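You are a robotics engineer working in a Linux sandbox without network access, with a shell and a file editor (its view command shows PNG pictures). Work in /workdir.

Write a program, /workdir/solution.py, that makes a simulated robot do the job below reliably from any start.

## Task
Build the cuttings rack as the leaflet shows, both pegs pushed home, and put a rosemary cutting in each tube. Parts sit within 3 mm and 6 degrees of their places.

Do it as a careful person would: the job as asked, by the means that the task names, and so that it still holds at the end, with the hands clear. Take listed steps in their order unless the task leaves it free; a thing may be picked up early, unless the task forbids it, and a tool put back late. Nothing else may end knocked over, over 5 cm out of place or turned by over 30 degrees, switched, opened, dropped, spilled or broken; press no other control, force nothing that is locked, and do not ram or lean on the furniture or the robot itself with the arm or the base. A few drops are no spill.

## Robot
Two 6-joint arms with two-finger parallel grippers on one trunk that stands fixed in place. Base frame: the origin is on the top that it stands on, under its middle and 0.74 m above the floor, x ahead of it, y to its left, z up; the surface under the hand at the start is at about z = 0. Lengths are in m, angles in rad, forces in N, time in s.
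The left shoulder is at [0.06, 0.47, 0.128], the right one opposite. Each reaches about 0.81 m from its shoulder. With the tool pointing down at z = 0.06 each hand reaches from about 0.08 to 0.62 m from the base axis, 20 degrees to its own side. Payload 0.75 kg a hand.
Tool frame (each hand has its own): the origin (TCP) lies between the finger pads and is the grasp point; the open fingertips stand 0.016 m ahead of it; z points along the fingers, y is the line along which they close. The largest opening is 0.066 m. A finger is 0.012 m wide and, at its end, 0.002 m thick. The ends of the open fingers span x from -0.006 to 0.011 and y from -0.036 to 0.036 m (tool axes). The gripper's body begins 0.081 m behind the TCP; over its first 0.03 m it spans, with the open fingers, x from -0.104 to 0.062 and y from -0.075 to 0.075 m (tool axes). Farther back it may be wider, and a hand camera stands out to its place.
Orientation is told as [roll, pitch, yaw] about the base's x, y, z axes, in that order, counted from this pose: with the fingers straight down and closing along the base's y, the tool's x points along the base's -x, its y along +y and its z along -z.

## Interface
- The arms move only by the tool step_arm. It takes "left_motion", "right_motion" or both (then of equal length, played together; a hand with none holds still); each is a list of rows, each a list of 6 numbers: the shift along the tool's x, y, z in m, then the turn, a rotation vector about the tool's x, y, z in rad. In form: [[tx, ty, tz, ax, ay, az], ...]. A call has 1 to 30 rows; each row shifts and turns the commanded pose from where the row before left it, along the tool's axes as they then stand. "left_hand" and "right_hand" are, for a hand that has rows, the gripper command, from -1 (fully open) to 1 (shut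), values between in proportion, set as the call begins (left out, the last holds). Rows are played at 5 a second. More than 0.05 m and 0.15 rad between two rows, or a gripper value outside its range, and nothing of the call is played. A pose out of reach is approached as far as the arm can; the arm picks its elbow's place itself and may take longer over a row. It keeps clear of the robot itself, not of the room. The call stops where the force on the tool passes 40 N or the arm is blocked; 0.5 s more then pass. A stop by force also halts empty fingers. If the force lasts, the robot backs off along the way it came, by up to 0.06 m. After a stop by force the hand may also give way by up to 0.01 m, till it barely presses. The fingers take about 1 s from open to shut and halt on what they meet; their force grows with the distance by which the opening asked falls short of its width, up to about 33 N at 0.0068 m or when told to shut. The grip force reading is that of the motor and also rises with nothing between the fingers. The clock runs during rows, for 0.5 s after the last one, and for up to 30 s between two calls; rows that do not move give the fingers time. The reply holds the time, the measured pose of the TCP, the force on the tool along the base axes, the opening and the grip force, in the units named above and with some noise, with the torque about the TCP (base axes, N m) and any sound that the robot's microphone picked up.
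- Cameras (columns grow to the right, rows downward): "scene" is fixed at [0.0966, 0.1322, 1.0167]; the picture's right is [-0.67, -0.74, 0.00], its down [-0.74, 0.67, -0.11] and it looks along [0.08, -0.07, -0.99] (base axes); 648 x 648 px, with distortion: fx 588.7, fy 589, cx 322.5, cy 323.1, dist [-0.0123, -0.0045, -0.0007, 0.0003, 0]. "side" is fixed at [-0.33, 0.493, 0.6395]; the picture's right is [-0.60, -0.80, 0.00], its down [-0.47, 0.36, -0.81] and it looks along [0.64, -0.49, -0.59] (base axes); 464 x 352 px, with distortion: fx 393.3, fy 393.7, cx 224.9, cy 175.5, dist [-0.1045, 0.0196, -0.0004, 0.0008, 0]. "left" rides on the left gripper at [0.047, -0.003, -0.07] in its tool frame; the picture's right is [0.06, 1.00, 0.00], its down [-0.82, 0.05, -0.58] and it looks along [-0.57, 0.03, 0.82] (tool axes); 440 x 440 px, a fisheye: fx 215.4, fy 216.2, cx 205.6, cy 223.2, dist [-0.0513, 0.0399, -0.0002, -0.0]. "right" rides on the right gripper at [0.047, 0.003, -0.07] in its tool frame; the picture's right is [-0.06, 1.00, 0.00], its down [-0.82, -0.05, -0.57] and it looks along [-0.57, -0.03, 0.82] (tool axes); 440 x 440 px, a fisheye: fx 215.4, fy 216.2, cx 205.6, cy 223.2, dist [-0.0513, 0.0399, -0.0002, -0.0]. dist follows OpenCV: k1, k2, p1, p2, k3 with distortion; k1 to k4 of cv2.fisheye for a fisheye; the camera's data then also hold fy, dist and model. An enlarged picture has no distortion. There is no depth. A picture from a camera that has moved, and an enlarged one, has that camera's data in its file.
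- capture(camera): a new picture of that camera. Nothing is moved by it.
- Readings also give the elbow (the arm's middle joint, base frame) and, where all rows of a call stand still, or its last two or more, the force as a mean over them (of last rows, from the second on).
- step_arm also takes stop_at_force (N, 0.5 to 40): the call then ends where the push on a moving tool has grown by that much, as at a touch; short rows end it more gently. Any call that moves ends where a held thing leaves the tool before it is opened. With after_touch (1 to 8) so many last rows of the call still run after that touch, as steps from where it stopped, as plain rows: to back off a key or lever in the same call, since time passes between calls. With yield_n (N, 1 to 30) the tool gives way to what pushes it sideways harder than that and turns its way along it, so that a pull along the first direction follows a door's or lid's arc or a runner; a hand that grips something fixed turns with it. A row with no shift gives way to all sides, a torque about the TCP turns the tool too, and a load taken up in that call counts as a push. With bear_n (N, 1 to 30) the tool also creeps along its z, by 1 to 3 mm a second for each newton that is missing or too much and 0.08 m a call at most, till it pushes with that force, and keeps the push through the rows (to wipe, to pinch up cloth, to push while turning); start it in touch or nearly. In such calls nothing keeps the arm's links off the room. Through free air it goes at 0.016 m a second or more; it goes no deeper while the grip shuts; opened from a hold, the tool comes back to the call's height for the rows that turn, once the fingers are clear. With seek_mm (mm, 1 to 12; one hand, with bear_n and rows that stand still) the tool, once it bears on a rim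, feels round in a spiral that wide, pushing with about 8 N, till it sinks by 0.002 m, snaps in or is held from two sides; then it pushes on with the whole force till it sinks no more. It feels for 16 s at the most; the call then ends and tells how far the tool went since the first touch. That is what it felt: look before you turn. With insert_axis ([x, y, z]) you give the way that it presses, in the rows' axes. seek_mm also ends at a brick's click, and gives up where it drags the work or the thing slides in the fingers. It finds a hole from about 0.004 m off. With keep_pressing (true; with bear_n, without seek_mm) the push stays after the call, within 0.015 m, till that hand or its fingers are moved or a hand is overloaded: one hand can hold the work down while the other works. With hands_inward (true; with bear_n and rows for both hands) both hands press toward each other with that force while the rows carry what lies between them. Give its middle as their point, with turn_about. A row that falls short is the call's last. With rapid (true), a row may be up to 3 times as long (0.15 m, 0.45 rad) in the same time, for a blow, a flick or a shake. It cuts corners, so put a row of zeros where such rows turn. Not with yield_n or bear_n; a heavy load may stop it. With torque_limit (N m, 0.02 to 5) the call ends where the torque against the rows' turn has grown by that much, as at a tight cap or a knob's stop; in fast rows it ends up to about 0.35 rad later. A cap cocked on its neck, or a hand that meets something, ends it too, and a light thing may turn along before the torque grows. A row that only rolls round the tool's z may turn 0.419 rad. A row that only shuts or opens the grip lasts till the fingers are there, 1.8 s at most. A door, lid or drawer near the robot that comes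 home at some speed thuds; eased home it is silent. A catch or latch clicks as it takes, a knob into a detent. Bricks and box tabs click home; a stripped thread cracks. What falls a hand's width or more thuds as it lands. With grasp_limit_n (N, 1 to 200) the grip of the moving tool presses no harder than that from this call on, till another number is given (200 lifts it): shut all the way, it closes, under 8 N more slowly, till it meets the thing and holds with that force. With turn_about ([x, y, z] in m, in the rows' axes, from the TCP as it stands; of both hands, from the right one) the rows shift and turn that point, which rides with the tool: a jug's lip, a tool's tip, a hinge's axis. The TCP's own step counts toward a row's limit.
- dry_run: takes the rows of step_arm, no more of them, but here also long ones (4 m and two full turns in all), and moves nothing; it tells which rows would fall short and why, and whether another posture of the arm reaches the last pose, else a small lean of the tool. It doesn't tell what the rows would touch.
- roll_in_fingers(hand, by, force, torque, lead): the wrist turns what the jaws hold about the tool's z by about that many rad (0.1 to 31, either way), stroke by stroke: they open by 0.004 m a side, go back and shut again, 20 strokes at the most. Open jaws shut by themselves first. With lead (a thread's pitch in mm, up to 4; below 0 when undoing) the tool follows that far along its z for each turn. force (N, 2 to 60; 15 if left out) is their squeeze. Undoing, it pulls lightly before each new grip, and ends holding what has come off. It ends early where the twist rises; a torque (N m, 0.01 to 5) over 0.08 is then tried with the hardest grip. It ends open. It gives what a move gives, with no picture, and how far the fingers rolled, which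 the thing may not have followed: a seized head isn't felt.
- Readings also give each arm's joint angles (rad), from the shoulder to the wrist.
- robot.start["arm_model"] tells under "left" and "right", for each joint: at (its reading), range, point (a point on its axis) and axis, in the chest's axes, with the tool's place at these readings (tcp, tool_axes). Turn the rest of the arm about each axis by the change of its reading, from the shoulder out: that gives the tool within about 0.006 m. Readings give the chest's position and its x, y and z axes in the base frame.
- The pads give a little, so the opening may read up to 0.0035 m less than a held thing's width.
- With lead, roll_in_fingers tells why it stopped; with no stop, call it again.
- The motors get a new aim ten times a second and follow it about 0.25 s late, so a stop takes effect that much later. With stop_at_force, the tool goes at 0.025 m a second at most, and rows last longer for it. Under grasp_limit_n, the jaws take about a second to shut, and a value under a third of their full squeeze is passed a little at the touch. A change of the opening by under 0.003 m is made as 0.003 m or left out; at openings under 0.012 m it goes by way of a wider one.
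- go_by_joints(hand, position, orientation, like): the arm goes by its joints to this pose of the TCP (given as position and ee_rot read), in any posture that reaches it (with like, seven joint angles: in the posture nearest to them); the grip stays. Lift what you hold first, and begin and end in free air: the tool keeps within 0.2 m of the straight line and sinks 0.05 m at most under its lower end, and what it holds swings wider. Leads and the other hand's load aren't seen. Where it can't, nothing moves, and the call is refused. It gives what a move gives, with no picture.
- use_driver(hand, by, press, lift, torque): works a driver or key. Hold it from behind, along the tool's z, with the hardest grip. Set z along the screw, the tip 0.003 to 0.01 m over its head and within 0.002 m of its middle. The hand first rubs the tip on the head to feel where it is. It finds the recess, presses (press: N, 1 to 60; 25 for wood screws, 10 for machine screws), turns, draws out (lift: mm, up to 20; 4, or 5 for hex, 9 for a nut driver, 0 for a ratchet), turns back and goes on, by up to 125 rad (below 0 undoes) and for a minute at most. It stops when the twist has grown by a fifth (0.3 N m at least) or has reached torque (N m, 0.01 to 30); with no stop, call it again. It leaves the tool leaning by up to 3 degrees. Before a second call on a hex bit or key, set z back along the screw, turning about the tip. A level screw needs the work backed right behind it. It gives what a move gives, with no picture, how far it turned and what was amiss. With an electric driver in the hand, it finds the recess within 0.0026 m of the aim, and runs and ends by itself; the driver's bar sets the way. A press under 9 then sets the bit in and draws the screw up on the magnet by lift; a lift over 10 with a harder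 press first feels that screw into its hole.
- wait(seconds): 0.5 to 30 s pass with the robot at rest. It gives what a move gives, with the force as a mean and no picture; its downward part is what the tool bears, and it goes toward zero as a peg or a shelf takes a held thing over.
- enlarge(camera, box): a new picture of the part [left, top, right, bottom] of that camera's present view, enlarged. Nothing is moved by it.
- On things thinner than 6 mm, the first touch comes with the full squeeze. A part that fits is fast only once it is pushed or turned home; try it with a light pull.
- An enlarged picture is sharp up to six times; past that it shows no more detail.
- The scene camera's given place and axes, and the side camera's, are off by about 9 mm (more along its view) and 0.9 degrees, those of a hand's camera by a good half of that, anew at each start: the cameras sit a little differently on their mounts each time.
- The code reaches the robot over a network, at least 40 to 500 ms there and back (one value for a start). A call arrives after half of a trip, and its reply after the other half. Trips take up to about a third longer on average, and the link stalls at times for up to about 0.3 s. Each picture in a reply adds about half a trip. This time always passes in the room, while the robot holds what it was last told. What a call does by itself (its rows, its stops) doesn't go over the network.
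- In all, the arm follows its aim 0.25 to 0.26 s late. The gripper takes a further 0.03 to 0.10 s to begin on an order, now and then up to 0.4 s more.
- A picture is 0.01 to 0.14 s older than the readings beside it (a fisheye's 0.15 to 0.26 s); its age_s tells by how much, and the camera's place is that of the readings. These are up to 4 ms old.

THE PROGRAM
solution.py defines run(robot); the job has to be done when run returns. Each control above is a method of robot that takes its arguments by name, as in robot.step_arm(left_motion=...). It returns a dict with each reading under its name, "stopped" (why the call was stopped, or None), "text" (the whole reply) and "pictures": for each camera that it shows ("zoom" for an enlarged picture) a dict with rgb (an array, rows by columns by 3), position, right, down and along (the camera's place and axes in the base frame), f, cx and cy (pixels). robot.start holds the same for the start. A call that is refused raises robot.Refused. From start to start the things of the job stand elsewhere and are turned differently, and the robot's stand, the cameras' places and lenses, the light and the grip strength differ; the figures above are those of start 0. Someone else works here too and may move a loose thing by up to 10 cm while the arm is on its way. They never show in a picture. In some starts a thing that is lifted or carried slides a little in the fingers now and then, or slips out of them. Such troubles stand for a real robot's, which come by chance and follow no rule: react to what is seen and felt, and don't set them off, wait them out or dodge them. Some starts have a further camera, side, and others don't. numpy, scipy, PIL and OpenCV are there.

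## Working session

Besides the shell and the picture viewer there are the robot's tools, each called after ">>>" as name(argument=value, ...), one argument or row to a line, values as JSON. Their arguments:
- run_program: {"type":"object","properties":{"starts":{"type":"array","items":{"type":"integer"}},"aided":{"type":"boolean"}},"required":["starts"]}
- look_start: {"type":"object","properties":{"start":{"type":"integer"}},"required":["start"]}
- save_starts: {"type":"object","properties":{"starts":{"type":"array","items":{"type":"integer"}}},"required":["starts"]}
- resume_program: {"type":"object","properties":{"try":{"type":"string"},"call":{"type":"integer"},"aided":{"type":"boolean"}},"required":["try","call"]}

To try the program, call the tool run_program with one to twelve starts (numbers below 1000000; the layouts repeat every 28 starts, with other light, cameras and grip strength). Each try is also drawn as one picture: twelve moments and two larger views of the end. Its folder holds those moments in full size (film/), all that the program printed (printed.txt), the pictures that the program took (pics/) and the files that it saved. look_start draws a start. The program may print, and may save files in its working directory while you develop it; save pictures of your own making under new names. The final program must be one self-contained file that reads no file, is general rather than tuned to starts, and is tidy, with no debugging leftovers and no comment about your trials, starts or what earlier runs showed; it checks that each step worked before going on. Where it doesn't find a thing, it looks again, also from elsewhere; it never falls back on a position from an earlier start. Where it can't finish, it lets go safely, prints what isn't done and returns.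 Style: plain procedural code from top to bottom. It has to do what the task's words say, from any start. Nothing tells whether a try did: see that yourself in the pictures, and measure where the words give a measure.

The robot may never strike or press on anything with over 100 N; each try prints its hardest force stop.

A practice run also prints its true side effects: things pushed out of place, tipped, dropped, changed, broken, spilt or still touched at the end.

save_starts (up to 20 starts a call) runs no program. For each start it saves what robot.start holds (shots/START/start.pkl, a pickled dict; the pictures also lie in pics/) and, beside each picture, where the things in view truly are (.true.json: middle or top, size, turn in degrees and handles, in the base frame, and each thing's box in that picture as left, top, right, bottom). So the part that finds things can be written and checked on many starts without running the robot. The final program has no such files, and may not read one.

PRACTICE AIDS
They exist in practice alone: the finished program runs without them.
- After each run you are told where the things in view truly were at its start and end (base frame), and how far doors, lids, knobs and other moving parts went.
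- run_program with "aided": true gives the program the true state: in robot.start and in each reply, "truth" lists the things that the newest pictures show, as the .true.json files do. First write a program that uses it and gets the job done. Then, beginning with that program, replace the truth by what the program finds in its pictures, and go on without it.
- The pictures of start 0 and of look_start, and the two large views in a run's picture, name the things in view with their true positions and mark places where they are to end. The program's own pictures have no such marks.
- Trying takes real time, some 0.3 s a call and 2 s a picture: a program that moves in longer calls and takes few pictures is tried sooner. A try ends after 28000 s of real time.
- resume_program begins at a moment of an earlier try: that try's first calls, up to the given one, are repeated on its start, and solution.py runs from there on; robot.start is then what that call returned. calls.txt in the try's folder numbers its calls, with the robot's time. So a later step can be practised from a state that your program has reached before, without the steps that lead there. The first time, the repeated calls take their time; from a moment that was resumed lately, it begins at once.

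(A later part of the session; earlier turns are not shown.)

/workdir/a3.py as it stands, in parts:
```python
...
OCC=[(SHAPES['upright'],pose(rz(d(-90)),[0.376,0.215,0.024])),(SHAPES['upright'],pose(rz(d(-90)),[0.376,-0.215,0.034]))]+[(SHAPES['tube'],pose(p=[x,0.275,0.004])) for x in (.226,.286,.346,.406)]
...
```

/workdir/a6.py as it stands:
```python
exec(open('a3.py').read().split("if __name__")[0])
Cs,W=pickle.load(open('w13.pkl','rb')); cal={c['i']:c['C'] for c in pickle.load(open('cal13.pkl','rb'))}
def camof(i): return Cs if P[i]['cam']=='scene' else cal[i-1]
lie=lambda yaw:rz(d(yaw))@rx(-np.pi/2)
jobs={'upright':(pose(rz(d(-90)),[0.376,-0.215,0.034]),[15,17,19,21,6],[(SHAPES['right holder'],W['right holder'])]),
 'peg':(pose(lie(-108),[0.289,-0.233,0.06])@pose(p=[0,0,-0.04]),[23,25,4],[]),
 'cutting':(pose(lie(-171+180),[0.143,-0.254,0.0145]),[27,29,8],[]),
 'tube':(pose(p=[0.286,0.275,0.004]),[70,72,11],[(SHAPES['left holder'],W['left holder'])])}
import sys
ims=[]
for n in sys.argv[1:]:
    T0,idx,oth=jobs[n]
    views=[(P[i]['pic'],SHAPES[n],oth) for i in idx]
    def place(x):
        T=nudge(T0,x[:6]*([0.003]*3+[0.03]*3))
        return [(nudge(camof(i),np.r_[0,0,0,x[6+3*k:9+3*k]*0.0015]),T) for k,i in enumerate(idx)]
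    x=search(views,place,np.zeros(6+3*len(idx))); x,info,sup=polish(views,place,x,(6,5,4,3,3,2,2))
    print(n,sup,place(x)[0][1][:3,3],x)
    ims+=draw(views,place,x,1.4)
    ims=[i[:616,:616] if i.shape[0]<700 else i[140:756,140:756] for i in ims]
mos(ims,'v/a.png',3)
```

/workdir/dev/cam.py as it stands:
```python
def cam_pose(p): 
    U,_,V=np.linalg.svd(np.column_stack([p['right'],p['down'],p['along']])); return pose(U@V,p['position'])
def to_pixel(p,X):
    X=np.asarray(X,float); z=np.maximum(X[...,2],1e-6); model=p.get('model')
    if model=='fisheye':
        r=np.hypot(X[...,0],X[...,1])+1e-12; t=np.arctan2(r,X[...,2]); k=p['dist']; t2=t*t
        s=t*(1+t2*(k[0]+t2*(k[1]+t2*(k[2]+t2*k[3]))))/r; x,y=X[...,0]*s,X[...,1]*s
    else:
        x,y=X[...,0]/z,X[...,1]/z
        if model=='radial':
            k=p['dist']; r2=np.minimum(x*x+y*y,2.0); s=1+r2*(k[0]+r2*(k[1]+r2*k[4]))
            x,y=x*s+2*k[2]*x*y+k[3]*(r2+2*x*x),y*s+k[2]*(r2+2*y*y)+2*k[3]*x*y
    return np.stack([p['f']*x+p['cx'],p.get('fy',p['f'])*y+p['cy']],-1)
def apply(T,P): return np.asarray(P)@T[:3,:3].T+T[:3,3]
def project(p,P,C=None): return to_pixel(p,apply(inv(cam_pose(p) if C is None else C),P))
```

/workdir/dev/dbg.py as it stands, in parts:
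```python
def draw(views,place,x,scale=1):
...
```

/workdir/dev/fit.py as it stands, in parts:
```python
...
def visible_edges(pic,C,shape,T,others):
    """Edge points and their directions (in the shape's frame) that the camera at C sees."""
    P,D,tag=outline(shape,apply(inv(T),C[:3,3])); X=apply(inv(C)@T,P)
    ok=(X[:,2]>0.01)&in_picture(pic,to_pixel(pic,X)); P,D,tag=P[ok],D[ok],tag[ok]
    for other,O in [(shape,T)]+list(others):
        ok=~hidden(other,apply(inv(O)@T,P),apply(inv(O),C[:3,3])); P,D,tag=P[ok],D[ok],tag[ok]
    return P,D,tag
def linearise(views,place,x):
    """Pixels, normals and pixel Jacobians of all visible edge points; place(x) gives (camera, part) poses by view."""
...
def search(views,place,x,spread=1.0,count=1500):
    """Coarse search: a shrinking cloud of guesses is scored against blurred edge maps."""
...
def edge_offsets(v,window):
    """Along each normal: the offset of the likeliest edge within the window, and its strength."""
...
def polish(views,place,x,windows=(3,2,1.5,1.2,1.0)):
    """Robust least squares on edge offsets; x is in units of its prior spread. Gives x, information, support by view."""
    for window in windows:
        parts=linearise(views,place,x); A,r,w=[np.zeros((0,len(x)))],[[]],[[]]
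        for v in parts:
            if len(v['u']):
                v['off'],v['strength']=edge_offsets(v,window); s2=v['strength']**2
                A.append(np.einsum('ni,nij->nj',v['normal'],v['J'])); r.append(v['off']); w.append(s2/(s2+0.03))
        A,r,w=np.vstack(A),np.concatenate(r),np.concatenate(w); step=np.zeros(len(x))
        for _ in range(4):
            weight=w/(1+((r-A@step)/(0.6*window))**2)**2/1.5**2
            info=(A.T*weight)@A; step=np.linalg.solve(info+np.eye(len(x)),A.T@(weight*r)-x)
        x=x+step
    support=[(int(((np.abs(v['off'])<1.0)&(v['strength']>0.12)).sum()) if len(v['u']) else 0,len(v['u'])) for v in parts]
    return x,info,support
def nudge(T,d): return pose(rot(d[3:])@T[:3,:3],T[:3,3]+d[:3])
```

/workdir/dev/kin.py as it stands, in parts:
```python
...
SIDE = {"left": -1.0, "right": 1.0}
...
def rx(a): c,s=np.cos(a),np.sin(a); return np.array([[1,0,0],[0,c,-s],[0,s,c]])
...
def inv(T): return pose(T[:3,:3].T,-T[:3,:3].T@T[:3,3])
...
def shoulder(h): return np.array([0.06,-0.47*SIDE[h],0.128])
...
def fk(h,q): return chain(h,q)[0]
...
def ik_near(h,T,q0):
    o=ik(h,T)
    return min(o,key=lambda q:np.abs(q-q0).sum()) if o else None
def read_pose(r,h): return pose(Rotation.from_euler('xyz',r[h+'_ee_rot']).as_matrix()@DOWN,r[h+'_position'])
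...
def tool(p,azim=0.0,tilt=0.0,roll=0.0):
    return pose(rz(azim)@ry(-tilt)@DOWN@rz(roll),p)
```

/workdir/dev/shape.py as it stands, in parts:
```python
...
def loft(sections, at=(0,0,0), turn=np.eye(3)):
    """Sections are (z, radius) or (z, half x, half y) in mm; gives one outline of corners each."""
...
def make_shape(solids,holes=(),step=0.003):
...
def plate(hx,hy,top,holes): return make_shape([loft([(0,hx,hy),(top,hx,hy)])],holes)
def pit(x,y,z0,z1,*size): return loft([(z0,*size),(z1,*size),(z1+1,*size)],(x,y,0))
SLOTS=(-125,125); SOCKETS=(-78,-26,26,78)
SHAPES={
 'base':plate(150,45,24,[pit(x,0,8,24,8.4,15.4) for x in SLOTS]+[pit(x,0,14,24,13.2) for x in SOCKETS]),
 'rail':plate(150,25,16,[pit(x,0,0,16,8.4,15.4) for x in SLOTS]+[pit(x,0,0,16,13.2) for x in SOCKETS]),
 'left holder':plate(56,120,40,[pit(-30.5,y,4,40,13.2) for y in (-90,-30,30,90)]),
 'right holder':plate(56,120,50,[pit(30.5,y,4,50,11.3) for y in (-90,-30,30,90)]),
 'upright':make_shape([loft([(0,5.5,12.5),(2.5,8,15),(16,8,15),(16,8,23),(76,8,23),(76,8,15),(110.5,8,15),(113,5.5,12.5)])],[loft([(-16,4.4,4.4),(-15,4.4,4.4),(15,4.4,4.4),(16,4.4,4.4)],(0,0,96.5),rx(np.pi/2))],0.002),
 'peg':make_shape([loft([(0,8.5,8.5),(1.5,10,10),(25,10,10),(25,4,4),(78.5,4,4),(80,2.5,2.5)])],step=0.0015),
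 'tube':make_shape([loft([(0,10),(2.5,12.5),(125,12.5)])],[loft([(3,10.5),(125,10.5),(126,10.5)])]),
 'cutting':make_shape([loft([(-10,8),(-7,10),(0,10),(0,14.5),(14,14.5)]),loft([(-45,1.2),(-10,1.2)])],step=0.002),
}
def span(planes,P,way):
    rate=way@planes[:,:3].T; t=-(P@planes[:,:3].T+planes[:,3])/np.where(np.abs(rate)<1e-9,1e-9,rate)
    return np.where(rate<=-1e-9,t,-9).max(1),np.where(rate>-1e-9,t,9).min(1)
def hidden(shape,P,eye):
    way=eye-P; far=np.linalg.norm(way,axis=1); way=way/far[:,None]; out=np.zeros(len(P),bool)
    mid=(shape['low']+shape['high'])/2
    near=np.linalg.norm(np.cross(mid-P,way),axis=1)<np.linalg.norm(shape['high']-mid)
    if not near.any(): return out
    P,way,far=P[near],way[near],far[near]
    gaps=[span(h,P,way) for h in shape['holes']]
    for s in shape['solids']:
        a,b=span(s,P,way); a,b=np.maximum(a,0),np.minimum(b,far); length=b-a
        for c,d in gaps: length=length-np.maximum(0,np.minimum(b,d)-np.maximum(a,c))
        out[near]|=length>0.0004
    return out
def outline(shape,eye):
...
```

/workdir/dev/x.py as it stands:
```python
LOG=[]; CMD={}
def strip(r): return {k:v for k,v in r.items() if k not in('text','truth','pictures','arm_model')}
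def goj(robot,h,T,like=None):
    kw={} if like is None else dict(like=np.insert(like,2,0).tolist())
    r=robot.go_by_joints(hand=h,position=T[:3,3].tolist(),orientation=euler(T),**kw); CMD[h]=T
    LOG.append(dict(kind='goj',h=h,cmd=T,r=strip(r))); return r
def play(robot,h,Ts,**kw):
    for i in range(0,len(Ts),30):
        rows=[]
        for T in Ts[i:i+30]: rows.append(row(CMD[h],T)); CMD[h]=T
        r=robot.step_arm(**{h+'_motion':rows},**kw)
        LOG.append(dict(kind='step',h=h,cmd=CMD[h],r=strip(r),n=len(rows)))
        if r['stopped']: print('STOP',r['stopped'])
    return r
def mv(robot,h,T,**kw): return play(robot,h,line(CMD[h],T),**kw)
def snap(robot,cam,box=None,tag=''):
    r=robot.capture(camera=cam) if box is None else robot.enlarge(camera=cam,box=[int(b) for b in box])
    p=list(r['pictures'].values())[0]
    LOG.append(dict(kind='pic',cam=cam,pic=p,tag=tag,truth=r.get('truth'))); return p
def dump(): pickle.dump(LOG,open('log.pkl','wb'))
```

View /workdir/v/b.png

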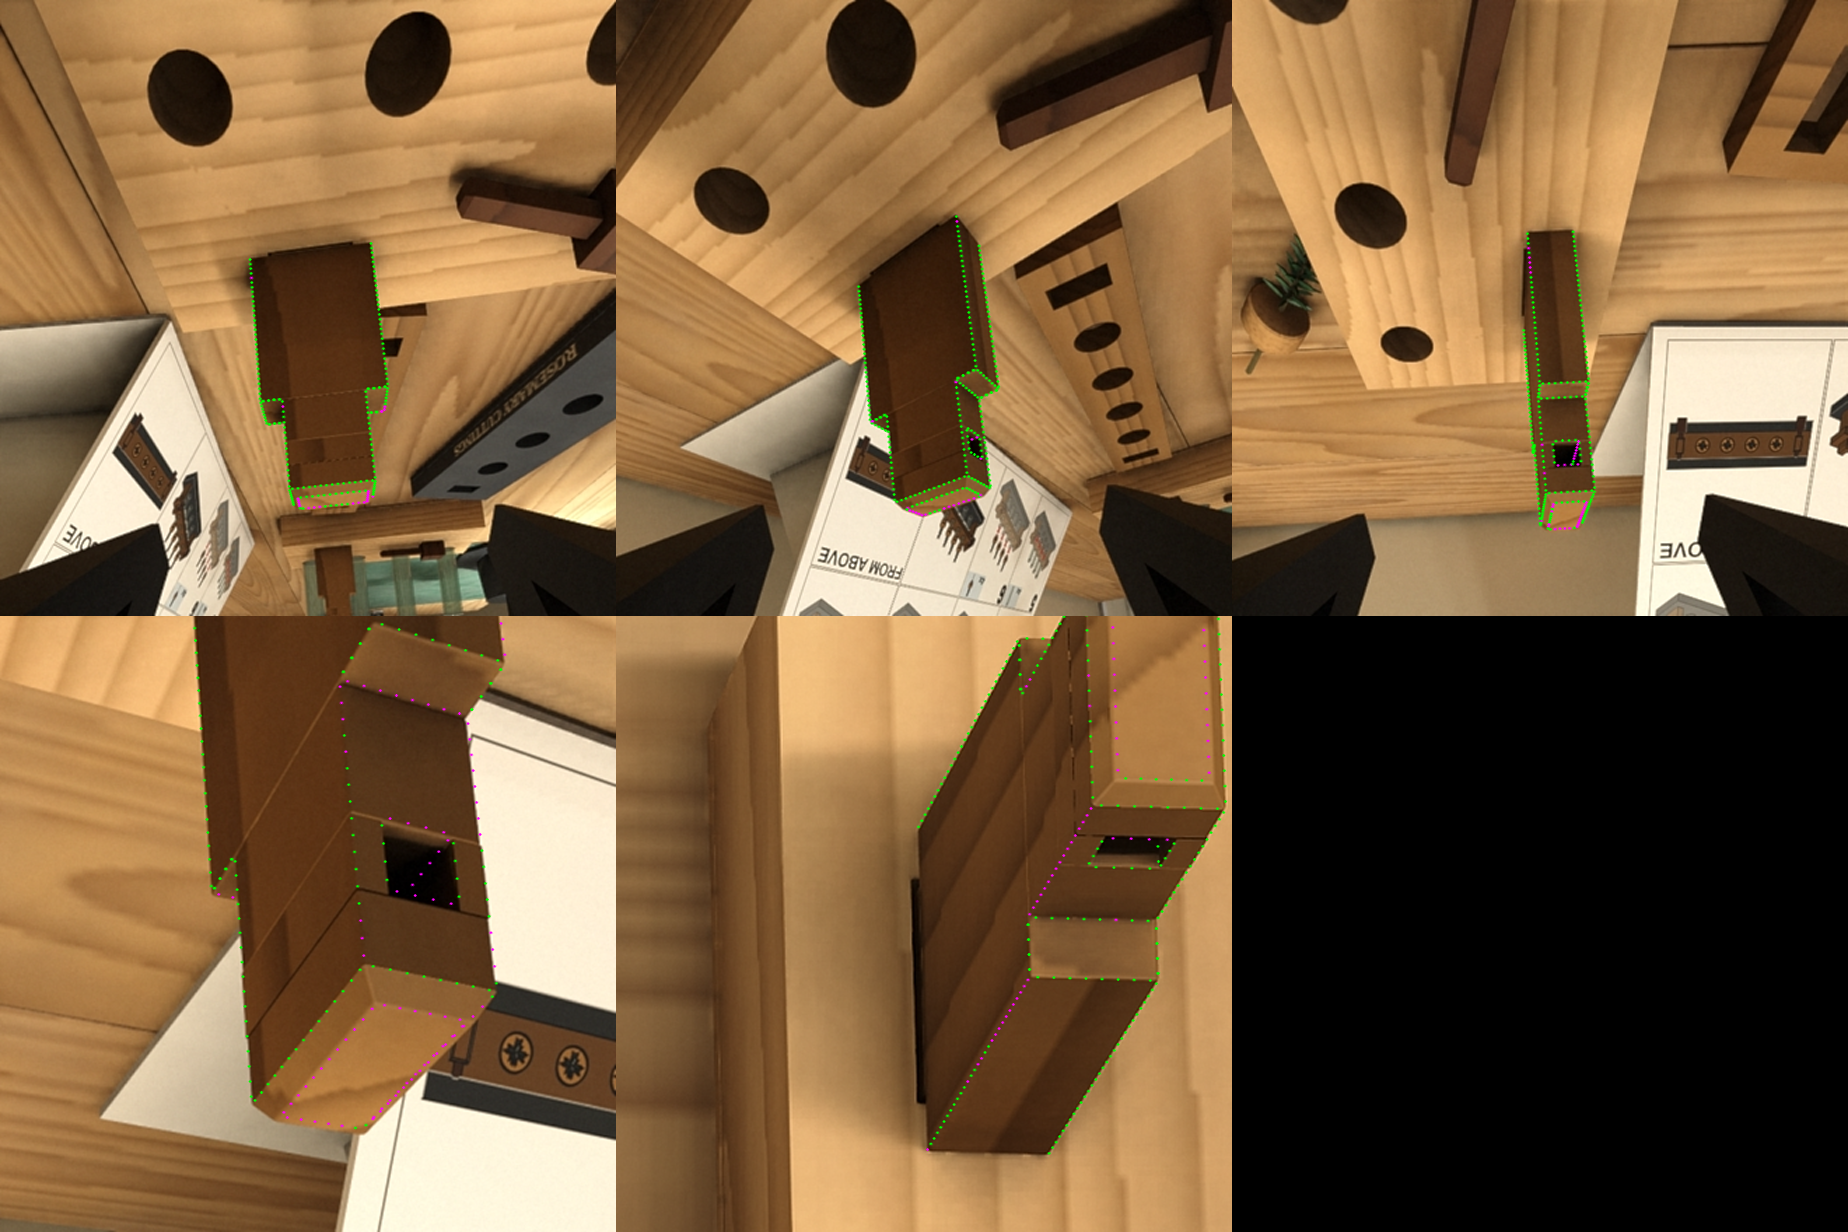

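View /workdir/v/a.png

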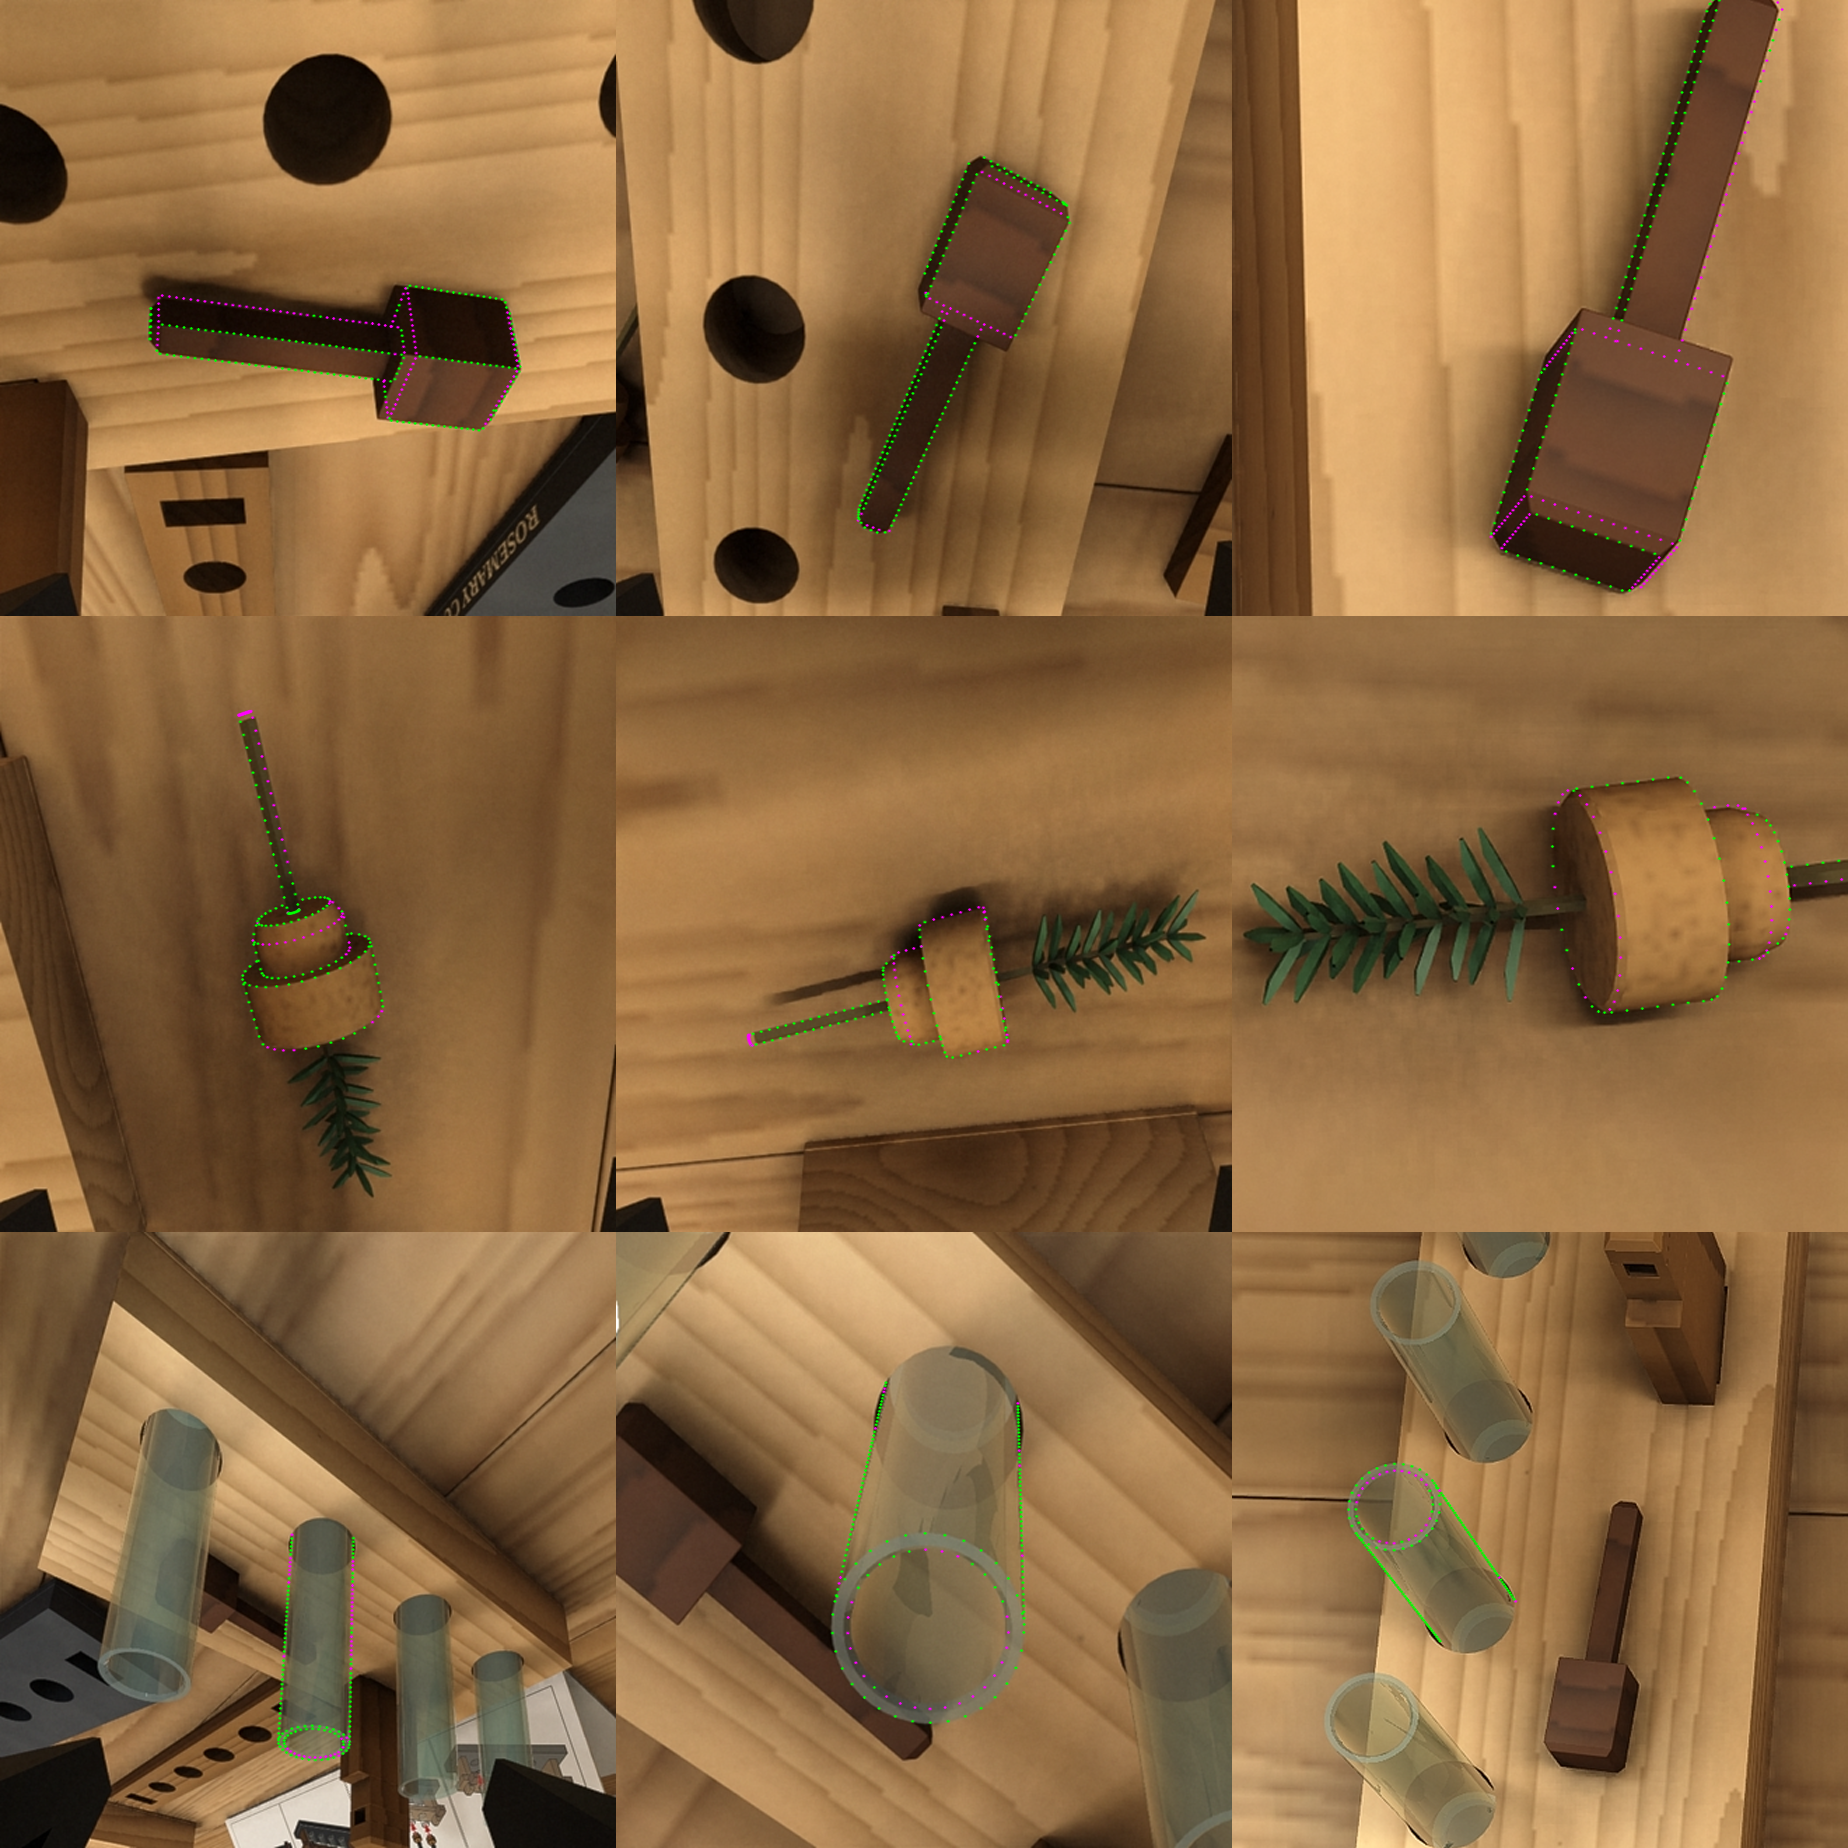

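```bash
cd /workdir; python3 - <<'E'
s=open('dev/shape.py').read()
s=s.replace("def hidden(shape,P,eye):","def hidden(shape,P,eye,skin):").replace("out[near]|=length>0.0004","out[near]|=length>skin")
open('dev/shape.py','w').write(s)
s=open('dev/fit.py').read()
s=s.replace("apply(inv(O),C[:3,3])); P,D,tag","apply(inv(O),C[:3,3]),0.0004 if O is T else 0.002); P,D,tag")
open('dev/fit.py','w').write(s)
E
cat > dims.py <<'E'
def fit_dims(make,p0,pics,place,nx,oth,windows=(10,8,6,5,4,3,3,2,2,1.5,1.5),sd=1.0):
    names=list(p0); p=np.array([p0[k] for k in names],float)+0.0123; x=np.zeros(nx)
    sh=make(**dict(zip(names,p))); x=search([(pic,sh,oth) for pic in pics],place,x)
    for w in windows:
        sh=make(**dict(zip(names,p))); views=[(pic,sh,oth) for pic in pics]
        alt=[make(**dict(zip(names,p+2e-4*e))) for e in np.eye(len(p))]
        A,r,wt=[],[],[]
        for v in linearise(views,place,x):
            eye=inv(v['M'])[:3,3]; P0=outline(sh,eye)[0]
            idx=np.abs(v['P'][:,None]-P0[None]).sum(2).argmin(1)
            Jd=[]
            for a in alt:
                Pa=outline(a,eye)[0]
                Jd.append((to_pixel(v['pic'],apply(v['M'],Pa[idx]))-v['u'])/2e-4 if len(Pa)==len(P0) else 0*v['u'])
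            J=np.concatenate([v['J'],np.stack(Jd,-1)*sd],-1); off,st=edge_offsets(v,w)
            A.append(np.einsum('ni,nij->nj',v['normal'],J)); r.append(off); wt.append(st**2/(st**2+0.03))
        A,r,wt=np.vstack(A),np.concatenate(r),np.concatenate(wt); step=np.zeros(A.shape[1])
        for _ in range(4):
            weight=wt/(1+((r-A@step)/(0.6*w))**2)**2; info=(A.T*weight)@A+np.eye(len(step))
            step=np.linalg.solve(info,A.T@(weight*r)-np.r_[x,0*p])
        x=x+step[:nx]; p=p+step[nx:]*sd
    print({k:(round(float(a),2),round(float(b),2)) for k,a,b in zip(names,p,sd*np.sqrt(np.diag(np.linalg.inv(info)))[nx:])})
    return x,views
E
cat > a7.py <<'E'
exec(open('a6.py').read().split("import sys")[0]); exec(open('dims.py').read())
MK={'upright':(lambda t,w,tw,sh,hz,hx,hh,c,ch,foot:make_shape([loft([(0,5.5,12.5),(2.5,t,tw),(foot,t,tw),(foot,t,w),(sh,t,w),(sh,t,tw),(113-ch,t,tw),(113,t-c,tw-c)])],[loft([(-tw-1,hx,hh),(-tw,hx,hh),(tw,hx,hh),(tw+1,hx,hh)],(0,0,hz),rx(np.pi/2))],0.002),dict(t=8,w=23,tw=15,sh=76,hz=97.5,hx=4.4,hh=4.4,c=2,ch=2.5,foot=16)),
'peg':(lambda c,hl,h,s,tc,tl,L:make_shape([loft([(0,h-c,h-c),(c,h,h),(hl,h,h),(hl,s,s),(L-tl,s,s),(L,s-tc,s-tc)])],step=0.0015),dict(c=1.5,hl=28,h=10,s=4,tc=1.5,tl=1.5,L=80)),
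'cutting':(lambda pl,pr,pt,ptl,cr,ch,cc,sl,sr:make_shape([loft([(-pl,pr-pt),(-pl+ptl,pr),(0,pr),(0,cr),(ch-cc,cr),(ch,cr-cc)]),loft([(-sl,sr),(-pl,sr)])],step=0.002),dict(pl=10,pr=10,pt=2,ptl=4,cr=14.5,ch=14,cc=1,sl=44,sr=1.4)),
'tube':(lambda ro,ri:make_shape([loft([(0,10),(2.5,ro),(125,ro)])],[loft([(3,ri),(125,ri),(126,ri)])]),dict(ro=12.5,ri=10.5)),
'base':(lambda sx,sy,s0,r,k1,k2,dz,ds:plate(150,45,24,[pit(x,0,ds,24,sx,sy) for x in (-s0,s0)]+[pit(x,0,dz,24,r) for x in (-k2,-k1,k1,k2)]),dict(sx=8.4,sy=15.4,s0=125,r=13.2,k1=26,k2=78,dz=13,ds=8)),
'rail':(lambda sx,sy,s0,r,k1,k2:plate(150,25,16,[pit(x,0,0,16,sx,sy) for x in (-s0,s0)]+[pit(x,0,0,16,r) for x in (-k2,-k1,k1,k2)]),dict(sx=8.4,sy=15.4,s0=125,r=13.2,k1=26,k2=78)),
'left holder':(lambda hx,hy,a,r,top:plate(hx,hy,top,[pit(a,y,4,top,r) for y in (-90,-30,30,90)]),dict(hx=56,hy=120,a=-30.5,r=13.2,top=40)),
'right holder':(lambda hx,hy,a,r,top,z:plate(hx,hy,top,[pit(a,y,z,top,r) for y in (-90,-30,30,90)]),dict(hx=56,hy=120,a=30.5,r=11.3,top=50,z=4))}
jobs['base']=(W['base'],[1,2,74,76],[]); jobs['rail']=(W['rail'],[1,2,17],OCC+[(SHAPES['right holder'],W['right holder'])]); jobs['left holder']=(W['left holder'],[11,70,3],OCC); jobs['right holder']=(W['right holder'],[12,15,17,19,25],OCC)
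jobs['base'][1].pop()
import sys
ims=[]
for n in sys.argv[1:]:
    T0,idx,oth=jobs[n]
    def place(x):
        T=nudge(T0,x[:6]*([0.003]*3+[0.03]*3 if n in('peg','cutting','upright','tube') else [0.0005]*3+[0.003]*3))
        return [(nudge(camof(i),np.r_[x[6+6*k:9+6*k]*0.0003,x[9+6*k:12+6*k]*0.0015]),T) for k,i in enumerate(idx)]
    print(n,end=' ')
    x,views=fit_dims(*MK[n],[P[i]['pic'] for i in idx],place,6+6*len(idx),oth,**({} if n in('peg','cutting','upright') else dict(windows=(3,3,2,2,1.5,1.5,1))))
    ims+=draw(views,place,x,1.4)
ims=[i[:616,:616] if i.shape[0]<700 else i[140:756,140:756] for i in ims]
mos([ims[i] for i in (3,5,7,8,9,10)],'v/a.png',3)
E
python3 a7.py upright peg cutting tube base rail 'left holder' 'right holder'
```

```text
upright {'t': (7.94, 0.02), 'w': (22.87, 0.04), 'tw': (14.91, 0.03), 'sh': (75.91, 0.08), 'hz': (97.09, 0.08), 'hx': (4.31, 0.05), 'hh': (4.27, 0.06), 'c': (1.83, 0.03), 'ch': (2.93, 0.05), 'foot': (16.38, 0.18)}
peg {'c': (1.0, 0.05), 'hl': (27.89, 0.07), 'h': (9.94, 0.02), 's': (3.84, 0.01), 'tc': (1.59, 1.0), 'tl': (0.45, 0.71), 'L': (79.83, 0.71)}
cutting {'pl': (10.0, 0.06), 'pr': (9.88, 0.07), 'pt': (1.44, 0.11), 'ptl': (3.78, 0.18), 'cr': (14.45, 0.04), 'ch': (14.13, 0.06), 'cc': (0.73, 0.09), 'sl': (43.91, 0.14), 'sr': (1.39, 0.03)}
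tube {'ro': (12.61, 0.04), 'ri': (11.05, 0.05)}
base {'sx': (8.36, 0.04), 'sy': (15.36, 0.06), 's0': (125.03, 0.05), 'r': (13.36, 0.03), 'k1': (26.01, 0.06), 'k2': (78.01, 0.06), 'dz': (8.25, 0.2), 'ds': (8.3, 0.27)}
rail {'sx': (8.38, 0.06), 'sy': (15.34, 0.08), 's0': (125.07, 0.07), 'r': (13.35, 0.04), 'k1': (26.01, 0.07), 'k2': (78.03, 0.07)}
left holder {'hx': (56.04, 0.04), 'hy': (119.99, 0.08), 'a': (-30.0, 0.05), 'r': (13.48, 0.04), 'top': (39.78, 0.22)}
right holder {'hx': (56.02, 0.04), 'hy': (119.94, 0.07), 'a': (30.03, 0.05), 'r': (11.49, 0.02), 'top': (49.98, 0.3), 'z': (4.63, 0.38)}
```

View /workdir/v/a.png

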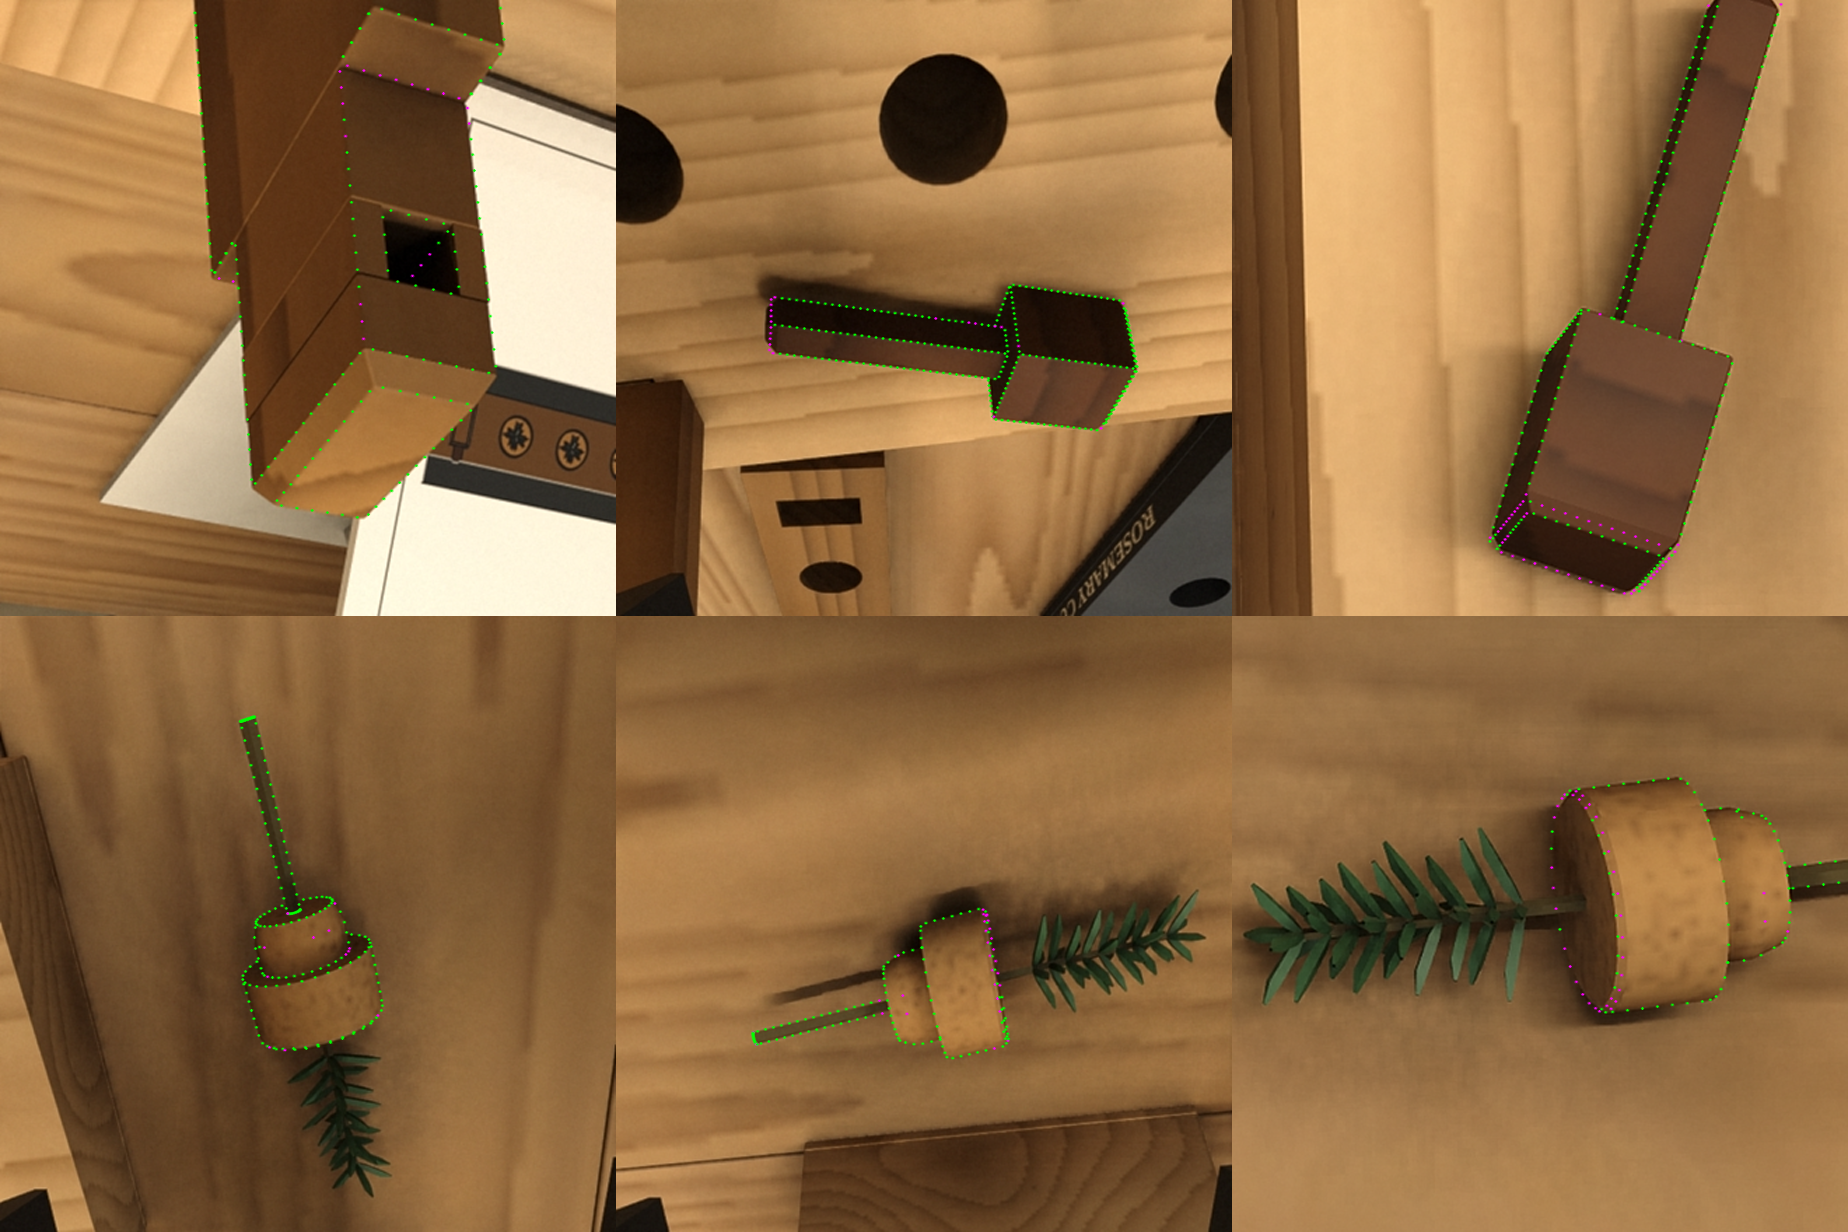

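```bash
cd /workdir; python3 - <<'E'
s=open('dev/shape.py').read()
a=s.index("SHAPES={"); b=s.index("def span")
s=s[:a]+'''SHAPES={
 'base':plate(150,45,24,[pit(x,0,8,24,8.4,15.4) for x in SLOTS]+[pit(x,0,8,24,13.4) for x in SOCKETS]),
 'rail':plate(150,25,16,[pit(x,0,0,16,8.4,15.4) for x in SLOTS]+[pit(x,0,0,16,13.4) for x in SOCKETS]),
 'left holder':plate(56,120,40,[pit(-30,y,4,40,13.5) for y in (-90,-30,30,90)]),
 'right holder':plate(56,120,50,[pit(30,y,4,50,11.5) for y in (-90,-30,30,90)]),
 'upright':make_shape([loft([(0,6.1,13.1),(3,8,15),(16,8,15),(16,8,23),(76,8,23),(76,8,15),(110,8,15),(113,6.1,13.1)])],[loft([(-16,4.35,4.35),(-15,4.35,4.35),(15,4.35,4.35),(16,4.35,4.35)],(0,0,97.1),rx(np.pi/2))],0.002),
 'peg':make_shape([loft([(0,8.5,8.5),(1.5,10,10),(28,10,10),(28,3.9,3.9),(77.5,3.9,3.9),(80,2.5,2.5)])],step=0.0015),
 'tube':make_shape([loft([(0,10),(2.5,12.5),(125,12.5)])],[loft([(3,11),(125,11),(126,11)])]),
 'cutting':make_shape([loft([(-10,8.5),(-6,9.9),(0,9.9),(0,14.5),(13.2,14.5),(14,13.7)]),loft([(-44,1.4),(-10,1.4)])],step=0.002),
}
'''+s[b:]
open('dev/shape.py','w').write(s)
E
cat > dev/e4.py <<'E'
def run(robot):
    import time; t0=time.time()
    S=robot.start
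    for h in SIDE:
        s=SIDE[h]; CMD[h]=read_pose(S,h)
        goj(robot,h,tool([0.25,-0.6*s,0.32],-0.6*s))
    rng=np.random.default_rng(int(S['left_position'][0]*1e4))
    for h in SIDE:
        s=SIDE[h]
        goj(robot,h,tool([0.3,-0.3*s,0.3],0.6*s))
        for g in (-1,0,0.55):
            play(robot,h,[CMD[h]]*3,**{h+'_hand':g}); snap(robot,h,tag='fing')
            w={-1:110,0:70,0.55:50}[g]; snap(robot,h,[215-w,195-w*0.6,215+w,195+w*1.4],tag='fing')
        play(robot,h,[CMD[h]],**{h+'_hand':-1})
        k=0
        while k<14:
            a=s*rng.uniform(0.7,1.25); rad=rng.uniform(0.2,0.68); tilt=rng.uniform(-0.2,1.0)
            T=tool(shoulder(h)*[1,1,0]+[rad*np.cos(a),rad*np.sin(a),rng.uniform(0.21,0.32)],a+rng.uniform(-0.6,0.6),tilt)
            q=ik_near(h,T,np.array([0,0,0,0,1,0]))
            if q is None or q[4]<0.3 or q[2]<0.25 or T[0,3]>0.38 or T[0,3]<0.15: continue
            k+=1; q0=ik_near(h,CMD[h],q); sg=rng.choice([-1,1],6)*[0.02,0.03,0.02,0.03,0.03,0.03]
            n=int(np.abs(q-q0).max()/0.05)+2
            play(robot,h,[fk(h,q0+(q-sg-q0)*i/n) for i in range(1,n+1)]+[fk(h,q),fk(h,q+sg)]); LOG[-1]['dir']=np.sign(sg)
            play(robot,h,[fk(h,q),fk(h,q-sg),fk(h,q-sg)]); LOG[-1]['dir']=-np.sign(sg)
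        goj(robot,h,tool([0.25,-0.6*s,0.32],-0.6*s))
    print('time',time.time()-t0)
    goj(robot,'left',tool([0.28,0.12,0.2],0,0))
    goj(robot,'right',tool([0.27,-0.03,0.33],np.pi/2,1.35))
    for a in (0,-np.pi/2):
        goj(robot,'left',tool([0.28,0.15,0.22],a,0))
        snap(robot,'right',tag='grip'); snap(robot,'right',[100,0,320,220],tag='grip'); snap(robot,'right',[160,0,270,110],tag='grip')
    dump(); print('time',time.time()-t0)
E
cat dev/kin.py dev/cam.py dev/x.py dev/e4.py > solution.py
```

```text
(no output)
```

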